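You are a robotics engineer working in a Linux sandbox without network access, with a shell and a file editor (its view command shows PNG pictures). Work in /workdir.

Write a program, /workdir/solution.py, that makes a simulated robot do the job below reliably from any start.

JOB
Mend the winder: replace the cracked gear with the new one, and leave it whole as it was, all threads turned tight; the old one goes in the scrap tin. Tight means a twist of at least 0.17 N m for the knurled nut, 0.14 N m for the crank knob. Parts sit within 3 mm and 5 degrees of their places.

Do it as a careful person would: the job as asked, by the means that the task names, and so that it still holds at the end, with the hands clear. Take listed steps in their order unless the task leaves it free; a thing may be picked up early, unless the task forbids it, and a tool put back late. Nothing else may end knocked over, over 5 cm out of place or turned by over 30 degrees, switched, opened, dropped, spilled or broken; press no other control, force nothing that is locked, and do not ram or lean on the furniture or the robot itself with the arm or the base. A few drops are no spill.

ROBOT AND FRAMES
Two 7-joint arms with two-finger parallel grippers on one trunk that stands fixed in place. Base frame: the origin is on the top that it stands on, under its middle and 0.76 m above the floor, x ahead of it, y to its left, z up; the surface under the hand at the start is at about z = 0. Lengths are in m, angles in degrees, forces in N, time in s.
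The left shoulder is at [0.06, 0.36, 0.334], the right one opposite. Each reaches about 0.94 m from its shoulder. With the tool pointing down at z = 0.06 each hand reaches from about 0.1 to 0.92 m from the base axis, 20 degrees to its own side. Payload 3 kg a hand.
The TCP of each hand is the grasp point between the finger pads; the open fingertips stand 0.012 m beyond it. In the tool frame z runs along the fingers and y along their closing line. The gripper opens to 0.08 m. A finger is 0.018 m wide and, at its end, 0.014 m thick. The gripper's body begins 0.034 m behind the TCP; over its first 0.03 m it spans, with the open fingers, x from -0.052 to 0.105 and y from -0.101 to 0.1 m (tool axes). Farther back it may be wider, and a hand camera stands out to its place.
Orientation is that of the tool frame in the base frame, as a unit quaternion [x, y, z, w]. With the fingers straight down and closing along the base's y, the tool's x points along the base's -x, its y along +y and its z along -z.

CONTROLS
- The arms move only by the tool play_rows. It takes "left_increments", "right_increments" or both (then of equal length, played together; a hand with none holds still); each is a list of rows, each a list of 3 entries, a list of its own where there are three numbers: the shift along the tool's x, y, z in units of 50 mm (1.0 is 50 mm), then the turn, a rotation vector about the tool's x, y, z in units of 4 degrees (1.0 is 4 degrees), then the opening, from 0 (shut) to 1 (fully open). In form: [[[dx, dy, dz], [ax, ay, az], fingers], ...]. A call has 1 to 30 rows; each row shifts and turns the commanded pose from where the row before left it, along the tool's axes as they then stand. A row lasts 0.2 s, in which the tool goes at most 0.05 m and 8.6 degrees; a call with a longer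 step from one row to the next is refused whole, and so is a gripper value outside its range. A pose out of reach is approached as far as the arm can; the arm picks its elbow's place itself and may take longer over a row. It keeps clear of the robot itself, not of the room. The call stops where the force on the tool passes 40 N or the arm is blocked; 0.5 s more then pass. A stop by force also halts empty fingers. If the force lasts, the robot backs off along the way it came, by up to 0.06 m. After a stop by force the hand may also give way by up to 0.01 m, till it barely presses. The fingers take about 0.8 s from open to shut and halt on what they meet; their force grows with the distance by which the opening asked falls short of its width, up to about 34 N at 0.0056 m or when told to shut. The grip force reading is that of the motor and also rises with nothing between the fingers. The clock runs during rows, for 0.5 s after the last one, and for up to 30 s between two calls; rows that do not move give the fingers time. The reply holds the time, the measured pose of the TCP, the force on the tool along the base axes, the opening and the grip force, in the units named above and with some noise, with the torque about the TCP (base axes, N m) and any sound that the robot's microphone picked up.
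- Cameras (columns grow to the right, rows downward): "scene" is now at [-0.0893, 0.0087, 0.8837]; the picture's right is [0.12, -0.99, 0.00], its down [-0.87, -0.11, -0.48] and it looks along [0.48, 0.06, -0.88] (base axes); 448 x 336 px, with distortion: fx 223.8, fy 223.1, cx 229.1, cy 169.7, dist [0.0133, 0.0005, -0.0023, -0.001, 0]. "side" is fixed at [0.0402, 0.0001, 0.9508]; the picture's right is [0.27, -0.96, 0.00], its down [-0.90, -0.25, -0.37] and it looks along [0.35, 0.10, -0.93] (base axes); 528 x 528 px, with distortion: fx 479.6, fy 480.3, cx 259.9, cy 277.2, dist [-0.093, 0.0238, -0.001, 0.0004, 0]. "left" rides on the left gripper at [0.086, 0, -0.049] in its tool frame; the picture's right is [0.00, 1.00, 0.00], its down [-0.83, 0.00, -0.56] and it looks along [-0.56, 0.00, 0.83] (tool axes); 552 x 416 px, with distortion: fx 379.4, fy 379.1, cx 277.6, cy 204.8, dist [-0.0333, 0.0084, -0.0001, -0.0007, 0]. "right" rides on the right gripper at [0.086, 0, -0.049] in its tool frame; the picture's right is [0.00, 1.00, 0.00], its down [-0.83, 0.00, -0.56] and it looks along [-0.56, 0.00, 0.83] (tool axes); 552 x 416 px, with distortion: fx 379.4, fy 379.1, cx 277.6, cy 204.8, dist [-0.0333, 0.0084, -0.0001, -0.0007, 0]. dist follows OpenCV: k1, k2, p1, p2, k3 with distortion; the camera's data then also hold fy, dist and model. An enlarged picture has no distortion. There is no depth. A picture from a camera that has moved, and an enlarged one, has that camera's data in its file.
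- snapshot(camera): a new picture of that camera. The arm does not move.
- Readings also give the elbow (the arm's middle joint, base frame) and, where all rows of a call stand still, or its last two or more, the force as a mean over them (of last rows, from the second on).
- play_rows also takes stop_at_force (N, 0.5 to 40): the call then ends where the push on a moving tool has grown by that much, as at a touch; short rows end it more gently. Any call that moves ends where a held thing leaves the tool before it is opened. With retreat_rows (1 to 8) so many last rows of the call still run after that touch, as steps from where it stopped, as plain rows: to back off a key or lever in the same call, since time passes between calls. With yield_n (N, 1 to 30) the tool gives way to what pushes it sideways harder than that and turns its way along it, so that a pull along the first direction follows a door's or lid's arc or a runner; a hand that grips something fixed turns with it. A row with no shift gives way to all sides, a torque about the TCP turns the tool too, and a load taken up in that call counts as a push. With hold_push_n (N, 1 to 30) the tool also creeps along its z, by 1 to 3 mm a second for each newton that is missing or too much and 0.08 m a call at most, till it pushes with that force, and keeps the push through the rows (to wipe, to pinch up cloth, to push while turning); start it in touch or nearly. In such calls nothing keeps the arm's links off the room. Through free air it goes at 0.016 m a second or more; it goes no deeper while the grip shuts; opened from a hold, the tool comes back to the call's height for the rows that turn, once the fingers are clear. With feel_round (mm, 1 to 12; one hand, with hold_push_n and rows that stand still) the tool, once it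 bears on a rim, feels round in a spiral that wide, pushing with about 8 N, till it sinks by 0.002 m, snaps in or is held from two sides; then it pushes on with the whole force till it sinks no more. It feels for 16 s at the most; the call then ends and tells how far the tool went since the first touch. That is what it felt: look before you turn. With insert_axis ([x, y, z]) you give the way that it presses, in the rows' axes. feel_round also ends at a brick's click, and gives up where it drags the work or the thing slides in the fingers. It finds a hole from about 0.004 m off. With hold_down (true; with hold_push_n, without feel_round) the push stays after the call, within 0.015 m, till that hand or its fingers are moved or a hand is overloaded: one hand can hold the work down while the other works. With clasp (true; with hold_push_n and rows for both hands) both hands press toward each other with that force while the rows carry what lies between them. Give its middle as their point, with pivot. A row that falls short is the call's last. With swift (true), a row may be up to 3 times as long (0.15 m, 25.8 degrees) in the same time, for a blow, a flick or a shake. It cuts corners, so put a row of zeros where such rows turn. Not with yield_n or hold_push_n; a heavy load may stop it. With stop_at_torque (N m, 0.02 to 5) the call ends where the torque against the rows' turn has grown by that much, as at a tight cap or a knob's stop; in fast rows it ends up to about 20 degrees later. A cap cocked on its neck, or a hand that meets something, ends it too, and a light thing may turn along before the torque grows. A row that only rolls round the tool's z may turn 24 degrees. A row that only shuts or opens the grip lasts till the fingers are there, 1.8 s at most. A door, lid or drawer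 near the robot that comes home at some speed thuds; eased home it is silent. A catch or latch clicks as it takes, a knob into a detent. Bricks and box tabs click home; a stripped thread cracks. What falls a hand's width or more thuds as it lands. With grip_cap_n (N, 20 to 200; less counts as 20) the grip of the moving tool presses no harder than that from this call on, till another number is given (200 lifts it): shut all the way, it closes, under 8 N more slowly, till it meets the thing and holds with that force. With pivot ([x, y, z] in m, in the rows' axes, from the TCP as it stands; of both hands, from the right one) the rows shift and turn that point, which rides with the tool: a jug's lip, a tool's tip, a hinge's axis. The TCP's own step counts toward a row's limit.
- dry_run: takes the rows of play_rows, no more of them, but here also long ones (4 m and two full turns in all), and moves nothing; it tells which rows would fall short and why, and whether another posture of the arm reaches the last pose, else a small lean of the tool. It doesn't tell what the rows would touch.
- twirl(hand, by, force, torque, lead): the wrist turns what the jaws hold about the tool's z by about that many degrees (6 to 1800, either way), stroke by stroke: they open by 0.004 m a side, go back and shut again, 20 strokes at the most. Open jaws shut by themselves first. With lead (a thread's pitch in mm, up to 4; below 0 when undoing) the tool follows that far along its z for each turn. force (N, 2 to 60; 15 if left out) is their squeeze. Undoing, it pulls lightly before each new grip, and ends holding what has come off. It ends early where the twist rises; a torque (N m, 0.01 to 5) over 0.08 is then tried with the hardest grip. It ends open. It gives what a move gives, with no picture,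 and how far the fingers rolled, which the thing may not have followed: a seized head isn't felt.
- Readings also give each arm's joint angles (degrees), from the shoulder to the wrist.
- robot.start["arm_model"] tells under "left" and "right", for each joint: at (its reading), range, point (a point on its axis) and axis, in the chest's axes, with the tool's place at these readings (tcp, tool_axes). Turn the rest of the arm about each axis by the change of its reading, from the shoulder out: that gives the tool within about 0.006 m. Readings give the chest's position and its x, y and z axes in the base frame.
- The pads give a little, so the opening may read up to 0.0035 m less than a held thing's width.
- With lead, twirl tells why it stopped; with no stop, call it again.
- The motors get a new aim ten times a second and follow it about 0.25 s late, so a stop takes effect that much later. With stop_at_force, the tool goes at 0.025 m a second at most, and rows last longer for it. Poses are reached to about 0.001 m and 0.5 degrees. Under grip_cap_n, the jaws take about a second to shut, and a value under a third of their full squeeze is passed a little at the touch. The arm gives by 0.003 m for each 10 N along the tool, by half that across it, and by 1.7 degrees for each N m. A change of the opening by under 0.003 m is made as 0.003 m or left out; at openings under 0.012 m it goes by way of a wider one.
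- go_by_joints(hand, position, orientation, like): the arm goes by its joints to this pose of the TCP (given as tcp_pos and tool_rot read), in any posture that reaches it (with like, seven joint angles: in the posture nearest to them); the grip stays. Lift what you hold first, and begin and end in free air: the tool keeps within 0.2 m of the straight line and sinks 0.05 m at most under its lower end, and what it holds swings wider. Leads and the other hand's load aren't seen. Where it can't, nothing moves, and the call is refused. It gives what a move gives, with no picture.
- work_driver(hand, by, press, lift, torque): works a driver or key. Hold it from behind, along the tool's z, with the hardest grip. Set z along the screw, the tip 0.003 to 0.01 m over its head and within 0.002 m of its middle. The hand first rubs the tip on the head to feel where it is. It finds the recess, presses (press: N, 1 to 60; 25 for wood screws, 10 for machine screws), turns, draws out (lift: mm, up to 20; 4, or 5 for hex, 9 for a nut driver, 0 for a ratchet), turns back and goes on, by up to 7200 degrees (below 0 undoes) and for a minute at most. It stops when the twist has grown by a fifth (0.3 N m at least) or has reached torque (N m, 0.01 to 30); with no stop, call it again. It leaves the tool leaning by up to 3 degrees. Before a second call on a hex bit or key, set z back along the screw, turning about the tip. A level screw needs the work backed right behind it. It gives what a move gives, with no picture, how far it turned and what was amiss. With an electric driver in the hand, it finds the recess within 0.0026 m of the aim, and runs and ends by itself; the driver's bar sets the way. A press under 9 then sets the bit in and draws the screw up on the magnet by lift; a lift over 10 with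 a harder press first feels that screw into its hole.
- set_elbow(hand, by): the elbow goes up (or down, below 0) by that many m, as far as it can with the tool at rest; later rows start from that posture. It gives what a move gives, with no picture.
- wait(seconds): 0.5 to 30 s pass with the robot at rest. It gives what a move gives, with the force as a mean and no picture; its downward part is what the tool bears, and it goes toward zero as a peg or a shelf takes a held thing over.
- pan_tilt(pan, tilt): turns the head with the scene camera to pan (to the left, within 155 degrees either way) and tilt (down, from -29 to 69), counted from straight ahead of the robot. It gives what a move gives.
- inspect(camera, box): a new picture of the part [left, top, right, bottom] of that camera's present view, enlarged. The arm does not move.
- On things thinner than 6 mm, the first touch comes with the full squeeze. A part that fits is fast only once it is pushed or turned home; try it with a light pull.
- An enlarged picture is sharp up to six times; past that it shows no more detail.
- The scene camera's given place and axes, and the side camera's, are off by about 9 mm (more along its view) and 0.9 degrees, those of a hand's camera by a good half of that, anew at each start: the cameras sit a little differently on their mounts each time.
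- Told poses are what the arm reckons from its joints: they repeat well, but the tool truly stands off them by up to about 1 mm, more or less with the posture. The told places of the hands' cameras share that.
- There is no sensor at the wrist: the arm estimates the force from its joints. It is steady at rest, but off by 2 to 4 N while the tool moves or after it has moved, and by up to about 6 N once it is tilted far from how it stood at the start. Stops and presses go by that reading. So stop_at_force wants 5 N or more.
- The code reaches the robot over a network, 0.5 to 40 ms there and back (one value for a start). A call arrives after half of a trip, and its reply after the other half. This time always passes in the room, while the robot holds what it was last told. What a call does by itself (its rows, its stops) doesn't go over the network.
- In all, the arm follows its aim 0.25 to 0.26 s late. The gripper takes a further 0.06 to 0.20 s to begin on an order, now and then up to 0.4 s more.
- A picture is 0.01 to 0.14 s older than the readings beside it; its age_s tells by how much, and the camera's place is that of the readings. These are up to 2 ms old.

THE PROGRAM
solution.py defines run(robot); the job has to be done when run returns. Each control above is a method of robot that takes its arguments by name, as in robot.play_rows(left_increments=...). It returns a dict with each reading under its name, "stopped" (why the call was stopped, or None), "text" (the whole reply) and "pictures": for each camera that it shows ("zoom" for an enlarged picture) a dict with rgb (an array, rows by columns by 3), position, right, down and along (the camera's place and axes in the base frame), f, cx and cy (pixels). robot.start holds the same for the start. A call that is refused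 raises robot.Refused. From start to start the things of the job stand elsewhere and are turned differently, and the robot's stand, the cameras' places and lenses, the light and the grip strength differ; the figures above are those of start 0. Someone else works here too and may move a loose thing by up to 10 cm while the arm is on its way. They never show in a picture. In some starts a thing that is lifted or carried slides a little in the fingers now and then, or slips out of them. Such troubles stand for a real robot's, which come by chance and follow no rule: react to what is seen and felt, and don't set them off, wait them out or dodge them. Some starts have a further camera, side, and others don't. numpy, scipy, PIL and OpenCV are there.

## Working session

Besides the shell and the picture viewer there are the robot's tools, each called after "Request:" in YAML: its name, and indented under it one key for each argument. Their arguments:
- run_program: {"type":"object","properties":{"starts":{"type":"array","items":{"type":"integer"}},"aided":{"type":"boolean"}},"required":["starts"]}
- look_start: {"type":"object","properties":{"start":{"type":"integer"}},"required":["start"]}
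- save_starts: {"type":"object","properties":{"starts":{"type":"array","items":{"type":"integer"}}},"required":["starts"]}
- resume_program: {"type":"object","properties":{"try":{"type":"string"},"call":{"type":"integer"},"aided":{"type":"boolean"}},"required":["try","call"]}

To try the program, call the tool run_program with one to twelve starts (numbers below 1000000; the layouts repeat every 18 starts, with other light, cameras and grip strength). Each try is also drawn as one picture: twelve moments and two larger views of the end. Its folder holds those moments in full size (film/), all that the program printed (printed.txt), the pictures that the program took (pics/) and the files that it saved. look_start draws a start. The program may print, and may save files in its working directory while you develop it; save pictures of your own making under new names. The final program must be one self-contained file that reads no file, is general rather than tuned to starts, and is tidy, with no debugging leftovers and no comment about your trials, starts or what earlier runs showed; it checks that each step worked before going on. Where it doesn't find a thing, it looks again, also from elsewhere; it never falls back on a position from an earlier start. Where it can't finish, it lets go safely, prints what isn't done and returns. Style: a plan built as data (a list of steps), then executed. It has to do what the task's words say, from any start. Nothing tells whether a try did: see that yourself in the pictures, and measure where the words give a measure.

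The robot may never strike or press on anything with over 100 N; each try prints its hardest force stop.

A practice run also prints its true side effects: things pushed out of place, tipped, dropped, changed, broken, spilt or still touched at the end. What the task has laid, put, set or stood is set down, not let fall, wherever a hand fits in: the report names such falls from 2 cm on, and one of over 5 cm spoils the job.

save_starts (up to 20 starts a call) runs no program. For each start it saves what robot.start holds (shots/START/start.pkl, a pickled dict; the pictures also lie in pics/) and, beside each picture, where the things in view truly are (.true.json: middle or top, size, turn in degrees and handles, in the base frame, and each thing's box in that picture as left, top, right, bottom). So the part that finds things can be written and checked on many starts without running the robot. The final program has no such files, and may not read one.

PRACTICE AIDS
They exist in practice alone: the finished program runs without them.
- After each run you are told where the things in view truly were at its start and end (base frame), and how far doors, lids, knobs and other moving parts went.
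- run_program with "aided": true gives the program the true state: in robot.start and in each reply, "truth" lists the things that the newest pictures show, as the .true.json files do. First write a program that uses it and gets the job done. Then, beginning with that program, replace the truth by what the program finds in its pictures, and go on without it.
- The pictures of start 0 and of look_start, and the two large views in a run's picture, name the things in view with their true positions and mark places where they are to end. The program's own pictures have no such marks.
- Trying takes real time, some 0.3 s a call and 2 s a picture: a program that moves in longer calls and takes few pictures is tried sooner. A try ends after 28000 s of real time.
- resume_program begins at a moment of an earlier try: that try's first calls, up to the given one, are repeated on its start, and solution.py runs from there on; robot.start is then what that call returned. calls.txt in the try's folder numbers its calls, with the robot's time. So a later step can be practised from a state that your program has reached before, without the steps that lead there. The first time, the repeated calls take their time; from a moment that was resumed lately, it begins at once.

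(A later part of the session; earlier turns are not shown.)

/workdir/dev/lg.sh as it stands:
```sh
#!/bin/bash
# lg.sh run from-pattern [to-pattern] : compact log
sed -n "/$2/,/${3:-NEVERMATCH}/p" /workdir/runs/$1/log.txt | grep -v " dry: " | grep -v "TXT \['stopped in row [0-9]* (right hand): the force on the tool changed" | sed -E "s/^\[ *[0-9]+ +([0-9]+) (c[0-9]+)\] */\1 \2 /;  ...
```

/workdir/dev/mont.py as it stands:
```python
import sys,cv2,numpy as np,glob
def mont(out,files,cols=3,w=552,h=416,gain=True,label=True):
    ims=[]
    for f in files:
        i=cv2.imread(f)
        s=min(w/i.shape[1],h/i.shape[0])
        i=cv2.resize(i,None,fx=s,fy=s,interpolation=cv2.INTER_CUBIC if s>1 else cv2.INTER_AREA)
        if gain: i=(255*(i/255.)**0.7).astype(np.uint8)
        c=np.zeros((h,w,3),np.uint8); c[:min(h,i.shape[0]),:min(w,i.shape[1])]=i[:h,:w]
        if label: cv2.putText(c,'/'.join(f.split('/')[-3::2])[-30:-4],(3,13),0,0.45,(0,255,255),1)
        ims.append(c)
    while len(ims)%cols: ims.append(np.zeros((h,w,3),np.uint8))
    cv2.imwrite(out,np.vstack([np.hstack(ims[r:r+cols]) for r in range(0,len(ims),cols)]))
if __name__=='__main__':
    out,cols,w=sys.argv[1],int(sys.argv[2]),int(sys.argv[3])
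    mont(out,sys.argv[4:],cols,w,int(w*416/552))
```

```bash
cd /workdir && W=260 dev/lg.sh 022_start0 "STEP 16" | head -60
```

```text
574 c289 === STEP 16 put on right nut
578 c291 play 13 at [353.8 47.6 123.9 0.1 0.2] e [-0.6 -0.3 0.4 -0. 0.2] F [0.9 1.3 1.3] Mz 0.11 op 0.08 0.0 J [81. -26. 46.]
578 c292 060_right_stud OK sup [0.89, 1.0] [355.1 47.5 46.] y0.0 d [0.7 -0.4 0.] y-0.1 base d [1. -0.2 -0.1] y-0.1
581 c295 play 9 at [464.6 7.6 75.9 -0.2 -0.] e [0.2 -0.5 0. -0.3 -0.] F [-1.8 -0.6 2.3] Mz -0.07 op 0.0354 0.0 J [68. -24. 28.]
581 c296 061_right_nut OK sup [0.99] [464.8 7.8 8.4] y120.3 d [-0.4 -0.2 0.] y0.0 base d [-0. 0. 0.] y-0.0 TRUE [0.465, 0.008, 0.014] y-103.0 t0 [0.008, 0.02]
585 c298 play 15 sf8 at [464.7 8.2 15.9 -0.2 -0.] e [-0.1 0.4 0. -0.3 -0.] F [-1. 0.5 1.5] Mz 0.11 op 0.0354 0.0 J [64. -19. 24.]
586 c299 play 1 cap200 at [464.7 8.2 16. -0.2 -0.] e [-0.1 0.4 0.1 -0.3 -0.] F [-1.1 0.6 1.6] Mz 0.1 op 0.0235 34.4 J [64. -19. 24.]
586 c300 062_hand_right_nut sup 0.99 shift [-0.12 -0.04 -0.09] turn [-0.16 -0.11 0.] TRUE [0.465, 0.008, 0.014] y-103.0 t0 [0.008, 0.02]
587 c301 play 3 sf15 at [464.5 7.8 29.9 0.5 -0.] e [-0.3 -0. 0. 0.4 -0.] F [-1. 2.1 0.] Mz -0.14 op 0.0235 33.9 J [64. -20. 24.]
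590 c303 TXT ['stopped in row 9 (right hand): the held thing left the tool; the commanded pose is now the measured one']
590 c303 play 9 at [355. 47.1 86.9 0.6 -0.1] e [0.1 -0.4 0.2 0.1 -0.1] F [0.8 1.7 2.5] Mz 0.12 op 0.0 23.3 J [81. -25. 41.]
590 c303 PRINT put on right nut: stopped in row 9 (right hand): the held thing left the tool; the commanded pose is now the measured one
591 c304 play 3 at [355.1 47.1 86.8 0.6 -0.1] e [0.1 0. -0.1 0. 0.] F [0.7 1.7 2.6] Mz 0.1 op 0.0 23.3 J [81. -25. 41.]
594 c305 play 13 sf15 at [355. 47.1 146.6 0.6 -0.1] e [0. 0. -0.3 0. 0.] F [-0.1 -0.2 0.6] Mz 0.08 op 0.0081 0.0 J [83. -29. 47.]
595 c307 play 3 at [354.8 47.5 128.4 0.2 -0.] e [-0.4 0.4 0.1 0.2 -0.] F [-0.9 1.8 2.] Mz 0.08 op 0.08 0.1 J [82. -27. 46.]
595 c308 063_out_right_nut NOT SEEN [(21, 0.34), (88, 0.31), (22, 0.3), (20, 0.29)] [345.1 35.7 65.8] y120.3 l21.3 mid [344.43 37.67 71.29] U TRUE [0.423, -0.036, 0.02] y167.0 t90 [0.005, 0.035]
602 c310 play 15 at [392.2 46. 238.3 89.8 20.2] e [0.3 0.4 0.1 -0.2 0.2] F [-0.5 0.2 1.] Mz 0.06 op 0.08 0.1 J [76. -22. -33.]
602 c311 064_scan_right_nut [('[421.3 -41.7 20.5] y74.5 l90.0', 0.34), ('[422.9 -41.9 8.] y0.0', 0.24), ('[413.3 -39.7 20.5] y74.5 l90.0', 0.24), ('[470.6 -59.9 23.7] y86.9 l90.0', 0.2)] TRUE [0.423, -0.036, 0.02] y167.0 t90 [0.005, 0.035]
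625 c313 play 10 at [423.4 -35.9 93.2 90.1 0.2] e [0.5 0. 0.2 0.1 0.2] F [0.4 0.4 -0.2] Mz 0.07 op 0.08 0.1 J [61. -18. -56.]
625 c314 065_out_right_nut OK [(77, 0.72), (77, 0.7), (26, 0.6)] [421.9 -29.1 5.] y74.4 l77.5 mid [423.22 -23.45 6.26] U TRUE [0.423, -0.036, 0.02] y167.0 t90 [0.005, 0.035]
625 c315 066_right_nut OK sup [0.71] [421.9 -28.9 4.7] y74.5 l76.8 d [0.3 0.1 0.1] y0.0 l0.7 base d [-0. 0. 0.] y-0.0 TRUE [0.423, -0.036, 0.02] y167.0 t90 [0.005, 0.035]
630 c318 play 5 at [423.9 -22.1 66.2 77.3 11.7] e [0.4 -0.3 -0.1 -0.2 -0.3] F [1.4 2.2 2.7] Mz 0.2 op 0.0354 0.0 J [70. -24. -36.]
630 c319 067_right_nut NOT SEEN sup [0.56] [421.9 -28.9 4.7] y74.5 l76.8 d [0. 0. -0.] y0.0 base d [-0. 0. 0.] y-0.0 TRUE [0.423, -0.036, 0.02] y167.0 t90 [0.005, 0.035]
630 c319 PRINT put on right nut: the right nut is not to be seen where it should be
634 c320 play 13 sf15 at [423.4 -21.7 126.8 77.4 11.7] e [-0.1 0.1 0.5 -0. -0.3] F [-1.2 0.9 1.3] Mz 0.09 op 0.0432 0.0 J [71. -26. -33.]
637 c322 play 13 at [423.2 -23.1 79. 0.1 -0.2] e [0.1 0.2 -0.3 0.1 -0.2] F [-0.5 0.4 1.2] Mz 0.18 op 0.08 0.1 J [79. -33. 24.]
637 c323 068_out_right_nut OK [(101, 0.7), (43, 0.46), (84, 0.46)] [423.7 -45. 29.3] y-93.3 l101.1 mid [423.72 -39.16 28.12] U TRUE [0.423, -0.036, 0.02] y167.0 t90 [0.005, 0.035]
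637 c324 069_right_nut OK sup [0.69] [423.4 -44.8 29.6] y-93.3 l100.9 d [-0.4 0.3 0.1] y-0.0 l0.3 base d [-0. 0. 0.] y-0.0 TRUE [0.423, -0.036, 0.02] y167.0 t90 [0.005, 0.035]
637 c324 PRINT put on right nut: the hand cannot get at the right nut
644 c325 play 14 sf15 at [423.2 -23.3 139.3 0.2 0.3] e [-0. 0. 0. 0.2 0.3] F [0. -0.5 1.1] Mz 0.01 op 0.08 0.1 J [84. -40. 32.]
644 c325 PRINT put on right nut: the hand cannot get at the right nut
647 c326 play 13 sf15 at [423.2 -23.8 199.3 0.2 0.3] e [-0. -0.5 0. 0.2 0.3] F [0.3 1. 1.8] Mz -0.03 op 0.08 0.0 J [85. -42. 41.]
647 c326 PRINT put on right nut: the hand cannot get at the right nut
650 c327 play 13 sf15 at [423.6 -23.4 259.2 -0.3 -0.1] e [0.5 -0.1 -0.1 -0.3 -0.1] F [-0.1 -0.6 1.4] Mz 0.06 op 0.08 0.2 J [84. -41. 47.]
650 c327 PRINT put on right nut: the hand cannot get at the right nut
650 c327 PRINT put on right nut: the hand cannot get at the right nut
650 c327 === STAND DOWN
651 c329 play 3 at [423.4 -22.4 260.2 -0.3 -0.1] e [0.3 0.9 0.2 -0.3 -0.1] F [0.4 0.1 0.5] Mz 0.03 op 0.08 0.0 J [84. -41. 47.]
651 c329 PRINT not done: put on right nut, screw home right nut, put on crank, put on knob, screw home knob, put on cone, turn back crank, withdraw
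```

```bash
cd /workdir && W=260 dev/lg.sh 022_start10 "STEP 12" | head -50; echo ------; W=260 dev/lg.sh 022_start7 "STEP 16" "STEP 17" | head -70
```

```text
411 c198 === STEP 12 put on new gear
416 c200 play 15 at [352.8 199.9 103.8 89. -0.2] e [-1. -1. 0.9 0.1 -0.2] F [-0.1 -0.8 -1.9] Mz 0.08 op 0.08 0.0 J [56. 6. -24.]
416 c201 043_idler_pin OK sup [0.86, 0.91] [354.2 201. 24.4] y-1.0 d [0.4 0.1 -0.] y0.0 base d [0.1 0.1 -0.] y0.0
420 c204 play 14 at [295. -71.1 87.1 89. -0.4] e [0.2 -1. 0. 0. -0.4] F [2.4 1.5 0.3] Mz 0.06 op 0.0313 0.0 J [44. 7. -38.]
420 c205 044_new_gear OK sup [0.98] [294.7 -70. 8.6] y-0.3 d [-0.1 0. 0.] y0.0 base d [0. -0. 0.] y0.0 TRUE [0.295, -0.07, 0.018] y-90.0 t0 [0.008, 0.029]
425 c207 play 15 sf8 at [295.2 -70. 27.5 89. 0.2] e [0.5 -0. 0.4 0. 0.2] F [1.3 0.5 -0.8] Mz 0.16 op 0.0313 0.0 J [48. 1. -34.]
426 c208 play 1 cap200 at [295.2 -70. 27.6 89. 0.2] e [0.5 -0. 0.5 0. 0.2] F [1.2 0.5 -0.4] Mz 0.15 op 0.0197 45.2 J [48. 2. -34.]
426 c209 045_hand_new_gear sup 0.97 shift [-0.23 -0.24 -0.39] turn [0.21 -0.04 0.04] TRUE [0.295, -0.07, 0.018] y-90.0 t0 [0.008, 0.029]
428 c210 play 5 sf15 at [294.8 -70.4 51.2 89. 0.1] e [0.1 -0.4 0.1 0. 0.1] F [1.8 0.3 -1.4] Mz 0.05 op 0.0197 44.9 J [47. 3. -35.]
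431 c212 TXT ['stopped in row 15 (right hand): the held thing left the tool; the commanded pose is now the measured one']
431 c212 play 18 at [352.8 198.4 112. 89. 0.1] e [-1.5 -2.6 35.6 -0. -0.1] F [1.8 -0.8 -1.6] Mz 0.07 op 0.0 31.8 J [54. 9. -22.]
431 c212 PRINT put on new gear: stopped in row 15 (right hand): the held thing left the tool; the commanded pose is now the measured one
432 c213 play 3 at [353. 198.3 112. 89.1 -0.1] e [0.2 -0.1 -0. 0.1 -0.2] F [1.4 -0.8 -1.4] Mz 0.2 op 0.0 31.9 J [54. 9. -22.]
436 c214 play 13 sf15 at [352.4 198.5 172.4 89.1 -0.1] e [-0.4 0.1 0.4 0.1 -0.2] F [0.8 0.6 -1.4] Mz -0.01 op 0.008 0.0 J [53. 10. -23.]
439 c216 play 14 at [352.9 198.6 115.1 0.1 -0.1] e [-0. 0.2 -0.9 0.1 -0.1] F [1.3 -1. -0.5] Mz 0.02 op 0.08 0.0 J [66. -4. 60.]
439 c217 046_out_new_gear OK [(16, 0.97), (81, 0.37), (123, 0.34), (151, 0.24), (35, 0.24), (27, 0.22)] [319.1 172.9 32.5] y17.4 l17.0 mid [318.08 174. 39.67] U TRUE [0.317, 0.175, 0.042] y-48.0 t17 [0.024, 0.06]
439 c218 047_new_gear OK sup [0.96] [319. 173. 32.2] y17.2 l17.1 d [-0.1 0.1 -0.2] y-0.1 l0.2 base d [0. -0. 0.] y0.0 TRUE [0.317, 0.175, 0.042] y-48.0 t17 [0.024, 0.06]
439 c218 PRINT put on new gear: the hand cannot get at the new gear
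451 c219 play 13 sf15 at [353.3 197.8 176.4 0.2 -0.2] e [0.4 -0.6 0.4 0.2 -0.2] F [1.5 0.2 -0.6] Mz -0.12 op 0.08 0.0 J [66. -4. 61.]
451 c219 PRINT put on new gear: the hand cannot get at the new gear
454 c220 play 13 sf15 at [352.9 198.3 236. 0.2 -0.1] e [-0. -0.1 0. 0.2 -0.1] F [1.7 -0.1 0.] Mz 0.02 op 0.08 0.0 J [66. -4. 61.]
454 c220 PRINT put on new gear: the hand cannot get at the new gear
454 c220 PRINT put on new gear: the hand cannot get at the new gear
454 c220 PRINT put on new gear: the hand cannot get at the new gear
454 c220 PRINT put on new gear: the hand cannot get at the new gear
454 c220 === STAND DOWN
456 c222 play 4 at [353.5 198.2 260.2 -0.3 -0.1] e [0.6 -0.2 0.2 -0.3 -0.1] F [2.1 2.1 0.] Mz 0.0 op 0.08 0.0 J [66. -4. 62.]
456 c222 PRINT not done: put on new gear, put on plate, put on left nut, screw home left nut, put on right nut, screw home right nut, put on crank, put on knob, screw home knob, put on cone, turn back crank, withdraw
------
608 c305 === STEP 16 put on right nut
612 c307 play 14 at [303.5 -3.3 122.4 -0.2 0.3] e [-0.9 -0.1 -0.8 -0.2 0.3] F [1.5 1.5 -0.8] Mz 0.03 op 0.0801 0.0 J [103. -46. 50.]
612 c308 061_right_stud OK sup [0.84, 1.0] [304.5 -2.5 45.8] y0.1 d [0.2 0.6 0.] y0.1 base d [-0.2 0.1 0.] y0.1
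616 c311 play 9 at [414.4 -42.5 75.1 0.2 -0.1] e [0.2 -0. -0.2 0.1 -0.1] F [0.6 1.7 -1.] Mz 0.24 op 0.035 0.0 J [84. -37. 20.]
616 c312 062_right_nut OK sup [0.98] [414.3 -42.7 7.8] y120.0 d [-0.2 -0.1 0.] y-0.0 base d [0. 0. 0.] y0.0 TRUE [0.414, -0.043, 0.014] y-94.0 t0 [0.008, 0.02]
620 c314 play 15 sf8 at [414.1 -42.2 15.5 0.2 -0.1] e [-0.2 0.5 0.2 0.1 -0.1] F [1.5 0.7 0.] Mz 0.23 op 0.035 0.1 J [76. -28. 11.]
621 c315 play 1 cap200 at [414. -42.1 15.4 0.2 -0.1] e [-0.3 0.6 0.1 0.1 -0.1] F [1.5 0.8 -0.1] Mz 0.23 op 0.0238 45.2 J [76. -28. 11.]
621 c316 063_hand_right_nut sup 0.99 shift [-0.03 -0. -0.04] turn [-0.29 0.04 0.] TRUE [0.414, -0.042, 0.014] y-94.0 t0 [0.008, 0.02]
622 c317 play 3 sf15 at [414.3 -43.1 29.4 0.2 -0.1] e [-0. -0.4 0.1 0.1 -0.1] F [2. 1.7 -3.1] Mz -0.05 op 0.0238 45.2 J [78. -30. 13.]
624 c319 TXT ['stopped in row 8 (right hand): the held thing left the tool; the commanded pose is now the measured one']
624 c319 play 10 at [317.2 -8.2 86.4 0. -0.2] e [13. -5.6 0. -0.4 -0.1] F [2.5 0.3 -0.5] Mz 0.06 op 0.0 34.7 J [100. -42. 36.]
624 c319 PRINT put on right nut: stopped in row 8 (right hand): the held thing left the tool; the commanded pose is now the measured one
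625 c320 play 3 at [317.3 -8. 86.4 0.1 -0.] e [0.1 0.2 -0. 0.1 0.2] F [2. 1.7 -0.6] Mz 0.01 op 0.0 34.7 J [100. -42. 36.]
629 c321 play 13 sf15 at [317.4 -8.1 146.3 0.1 -0.1] e [0.2 0.1 -0.1 0.1 0.1] F [0.7 1. -2.5] Mz 0.1 op 0.0081 0.0 J [105. -51. 54.]
630 c323 play 3 at [318. -8. 138.9 0.1 0.] e [0.4 -0.1 0.2 0.1 0.] F [1.2 0.5 -0.2] Mz 0.38 op 0.0798 0.1 J [105. -51. 51.]
630 c324 064_out_right_nut NOT SEEN [(9, 0.54), (13, 0.49), (107, 0.49), (54, 0.33)] [331.7 -21.6 54.1] y2.8 l9.3 mid [332.61 -21.78 59.99] U TRUE [0.357, -0.022, 0.03] y-98.0 t0 [0.024, 0.036]
637 c326 play 15 at [342.4 -2.4 237.3 89.9 20.] e [-0.3 -0.1 -0.3 -0.2 0.] F [1.2 2.5 -2.9] Mz -0.02 op 0.0798 0.1 J [100. -44. -28.]
637 c327 065_scan_right_nut [('[356.7 -22.3 23.9] y0.0', 0.43), ('[367.1 -28.4 20.3] y136.6 l90.0', 0.27), ('[367.3 -27.8 20.3] y-24.8 l90.0', 0.23), ('[368.9 -11.6 20.3] y12.4 l90.0', 0.21)] TRUE [0.357, -0.022, 0.03] y-98.0 t0 [0.024, 0.036]
660 c329 play 8 at [356.6 -22.3 95.4 90.2 0.1] e [-0.2 -0. -0.4 0.2 0.1] F [1.5 0.9 -0.5] Mz 0.08 op 0.0798 0.1 J [90. -38. -55.]
660 c330 066_out_right_nut OK [(0, 0.99), (0, 0.99), (72, 0.66)] [357.4 -22.2 23.8] y-0.0 l0.3 mid [357.38 -22.16 29.78] U TRUE [0.357, -0.022, 0.03] y-98.0 t0 [0.024, 0.036]
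660 c331 067_right_nut OK sup [1.0] [357.4 -22.2 23.6] y-0.0 l0.2 d [0. 0. -0.2] y0.0 l0.1 base d [0. 0. 0.] y0.0 TRUE [0.357, -0.022, 0.03] y-98.0 t0 [0.024, 0.036]
667 c334 play 14 at [357.3 -21.9 92.6 0.2 -0.1] e [-0.1 0.3 0.2 0.1 -0.1] F [0.6 -0.3 -0.9] Mz 0.04 op 0.0358 0.1 J [106. -52. 24.]
667 c335 068_right_nut OK sup [0.99] [357.5 -22. 23.5] y-0.0 l0.2 d [0.1 0.2 -0.1] y-0.0 l0.4 base d [0. 0. 0.] y0.0 TRUE [0.357, -0.022, 0.03] y-98.0 t0 [0.024, 0.036]
671 c337 play 16 sf8 at [357.3 -22. 32.2 0.2 -0.1] e [-0.2 -0.1 -0.2 0.1 -0.1] F [1.7 0.5 0.3] Mz 0.06 op 0.0358 0.1 J [95. -38. 13.]
672 c338 play 1 cap200 at [357.2 -22. 32.3 0.2 -0.1] e [-0.3 -0.1 -0.1 0.1 -0.1] F [1.6 0.4 0.4] Mz 0.06 op 0.0235 45.0 J [95. -38. 13.]
672 c339 069_hand_right_nut sup 0.84 shift [-0.33 0.11 0.15] turn [-0.06 -0.06 0.] TRUE [0.357, -0.022, 0.03] y-98.0 t0 [0.024, 0.036]
674 c340 play 3 sf15 at [357.2 -21.9 46.2 0.2 -0.1] e [-0.3 0. -0.2 0.1 -0.1] F [1.5 0.7 -1.7] Mz 0.08 op 0.0235 44.9 J [97. -41. 16.]
675 c343 play 6 at [414.6 -43.5 46.6 -0.1 0.2] e [0.3 -0.8 -0.1 -0.3 0.2] F [0.7 1.6 -0.5] Mz 0.08 op 0.0235 44.8 J [88. -40. 9.]
675 c344 070_hand_right_nut sup 0.98 shift [0.14 -0.03 -0.07] turn [-0.09 -0.08 0.] TRUE [0.415, -0.043, 0.044] y-99.0 t1 [0.038, 0.05]
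675 c344 firm right nut unmoved 0.98
679 c345 play 12 sf6 at [414.6 -42.6 16.4 -0.1 0.2] e [0.3 0.1 3.7 -0.3 0.2] F [1.6 1.1 0.2] Mz 0.23 op 0.0235 45.4 J [85. -35. 5.]
680 c346 play 5 at [413.8 -42.8 76. -0.2 0.2] e [-0.8 -0.3 -0.4 -0.1 -0.] F [1.8 0.9 -1.5] Mz 0.05 op 0.0344 0.1 J [94. -46. 14.]
681 c348 play 3 at [413.7 -42.8 80.3 0.3 -0.1] e [-0.9 -0.1 0.4 0.2 -0.1] F [1.3 0.5 -1.1] Mz 0.01 op 0.0801 0.0 J [94. -47. 14.]
681 c349 071_out_right_nut OK [(0, 0.99), (0, 0.99), (130, 0.54)] [414.6 -42.5 7.6] y0.0 l0.3 mid [414.54 -42.55 13.54] S TRUE [0.414, -0.043, 0.014] y-99.0 t0 [0.008, 0.02]
681 c350 072_right_nut OK sup [0.98] [414.2 -42.5 7.8] y-0.1 d [-0.3 0.1 0.] y-0.0 base d [0. 0. 0.] y0.0 TRUE [0.414, -0.043, 0.014] y-99.0 t0 [0.008, 0.02]
687 c352 play 8 at [304.7 -2.2 123.1 0.3 -0.1] e [0.2 0.3 -0.2 0.2 -0.1] F [2.4 0.7 -1.8] Mz -0.15 op 0.0801 0.1 J [126. -67. 42.]
687 c353 073_right_stud OK sup [0.84, 1.0] [304.4 -2.4 45.8] y0.3 d [-0.1 0.1 0.] y0.1 base d [-0.3 0.1 0.] y0.1
690 c356 play 9 at [414.1 -42.4 75.3 0.3 -0.1] e [-0.1 0.1 0. 0.1 -0.1] F [-0.2 0.9 0.1] Mz 0.14 op 0.0358 0.1 J [94. -47. 13.]
690 c357 074_right_nut OK sup [0.98] [414. -42.7 7.8] y-0.1 d [-0.2 -0.2 0.] y0.0 base d [0. -0. 0.] y-0.0 TRUE [0.414, -0.043, 0.014] y-99.0 t0 [0.008, 0.02]
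694 c359 play 15 sf8 at [413.9 -42.8 15.2 0.3 -0.1] e [-0.1 -0.1 -0.1 0.1 -0.1] F [1.1 0.4 0.1] Mz 0.2 op 0.0358 0.1 J [84. -35. 5.]
695 c360 play 1 cap200 at [413.9 -42.8 15.3 0.3 -0.1] e [-0.1 -0.1 0. 0.1 -0.1] F [1.1 0.4 0.3] Mz 0.2 op 0.0235 45.3 J [84. -35. 5.]
695 c361 075_hand_right_nut sup 0.99 shift [0.29 0.02 -0.08] turn [-0.12 -0.27 -0.] TRUE [0.414, -0.043, 0.014] y-99.0 t0 [0.008, 0.02]
696 c362 play 3 sf15 at [413.9 -43. 29.4 0.3 -0.1] e [-0.1 -0.3 0.1 0.1 -0.1] F [1.3 1.1 -3.7] Mz 0.08 op 0.0235 45.1 J [86. -37. 7.]
699 c364 play 9 at [303.7 -2.2 86.3 -0.2 -0.] e [-0.6 0.1 -0. 0.1 0.1] F [2.9 0.7 -2.6] Mz 0.0 op 0.0235 45.3 J [114. -52. 32.]
699 c365 076_hand_right_nut sup 0.99 shift [0. 0. -0.01] turn [0. 0.03 0.] TRUE [0.304, -0.002, 0.085] y-100.0 t0 [0.079, 0.091]
699 c365 firm right nut unmoved 0.98
700 c368 play 4 sf8 at [304.9 -2.5 78.3 -0.3 -0.] e [0.6 -0.2 -0. -0. 0.1] F [1. 2.4 0.2] Mz 0.08 op 0.0235 44.4 J [111. -49. 30.]
703 c369 play 11 at [304.4 -2.7 78.3 240.1 -0.1] e [-0.1 -0.4 -0. -0.6 0.] F [0.7 1.6 -1.4] Mz -0.01 op 0.0235 45.3 J [65. -8. -188.]
705 c370 play 11 sf6 at [304. -2.5 70.3 240.7 -0.1] e [-0.5 -0.2 11. -0. 0.] F [1.7 2.8 -2.8] Mz 0.12 op 0.0235 45.1 J [64. -8. -189.]
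707 c371 play 11 at [304.1 -2.7 69.9 1. 0.1] e [0.1 -0.2 1.3 0.8 0.2] F [-2. -2.1 5.] Mz 0.04 op 0.0235 45.0 J [112. -49. 24.]
710 c372 play 7 at [304.6 -1.8 128.9 0.3 0.1] e [0.6 0.7 0.3 0.2 0.2] F [1.6 1.7 -3.] Mz -0.03 op 0.0364 0.0 J [132. -74. 40.]
710 c373 077_right_nut OK sup [0.86, 0.98] [304. -2.6 61.2] y0.3 d [0.4 -0.2 -1.6] y120.1 base d [-0.5 -0.2 0.1] y0.1 TRUE [0.304, -0.003, 0.067] y-102.0 t0 [0.061, 0.073]
710 c373 === STEP 17 screw home right nut
```

```bash
cd /workdir && python3 dev/mont.py /tmp/m.png 3 552 runs/022_start0/064_*.jpg runs/022_start0/065_*.jpg runs/022_start0/068_*.jpg runs/022_start10/046_*.jpg runs/022_start10/047_*.jpg runs/022_start7/066_*.jpg
```

```text
(no output)
```

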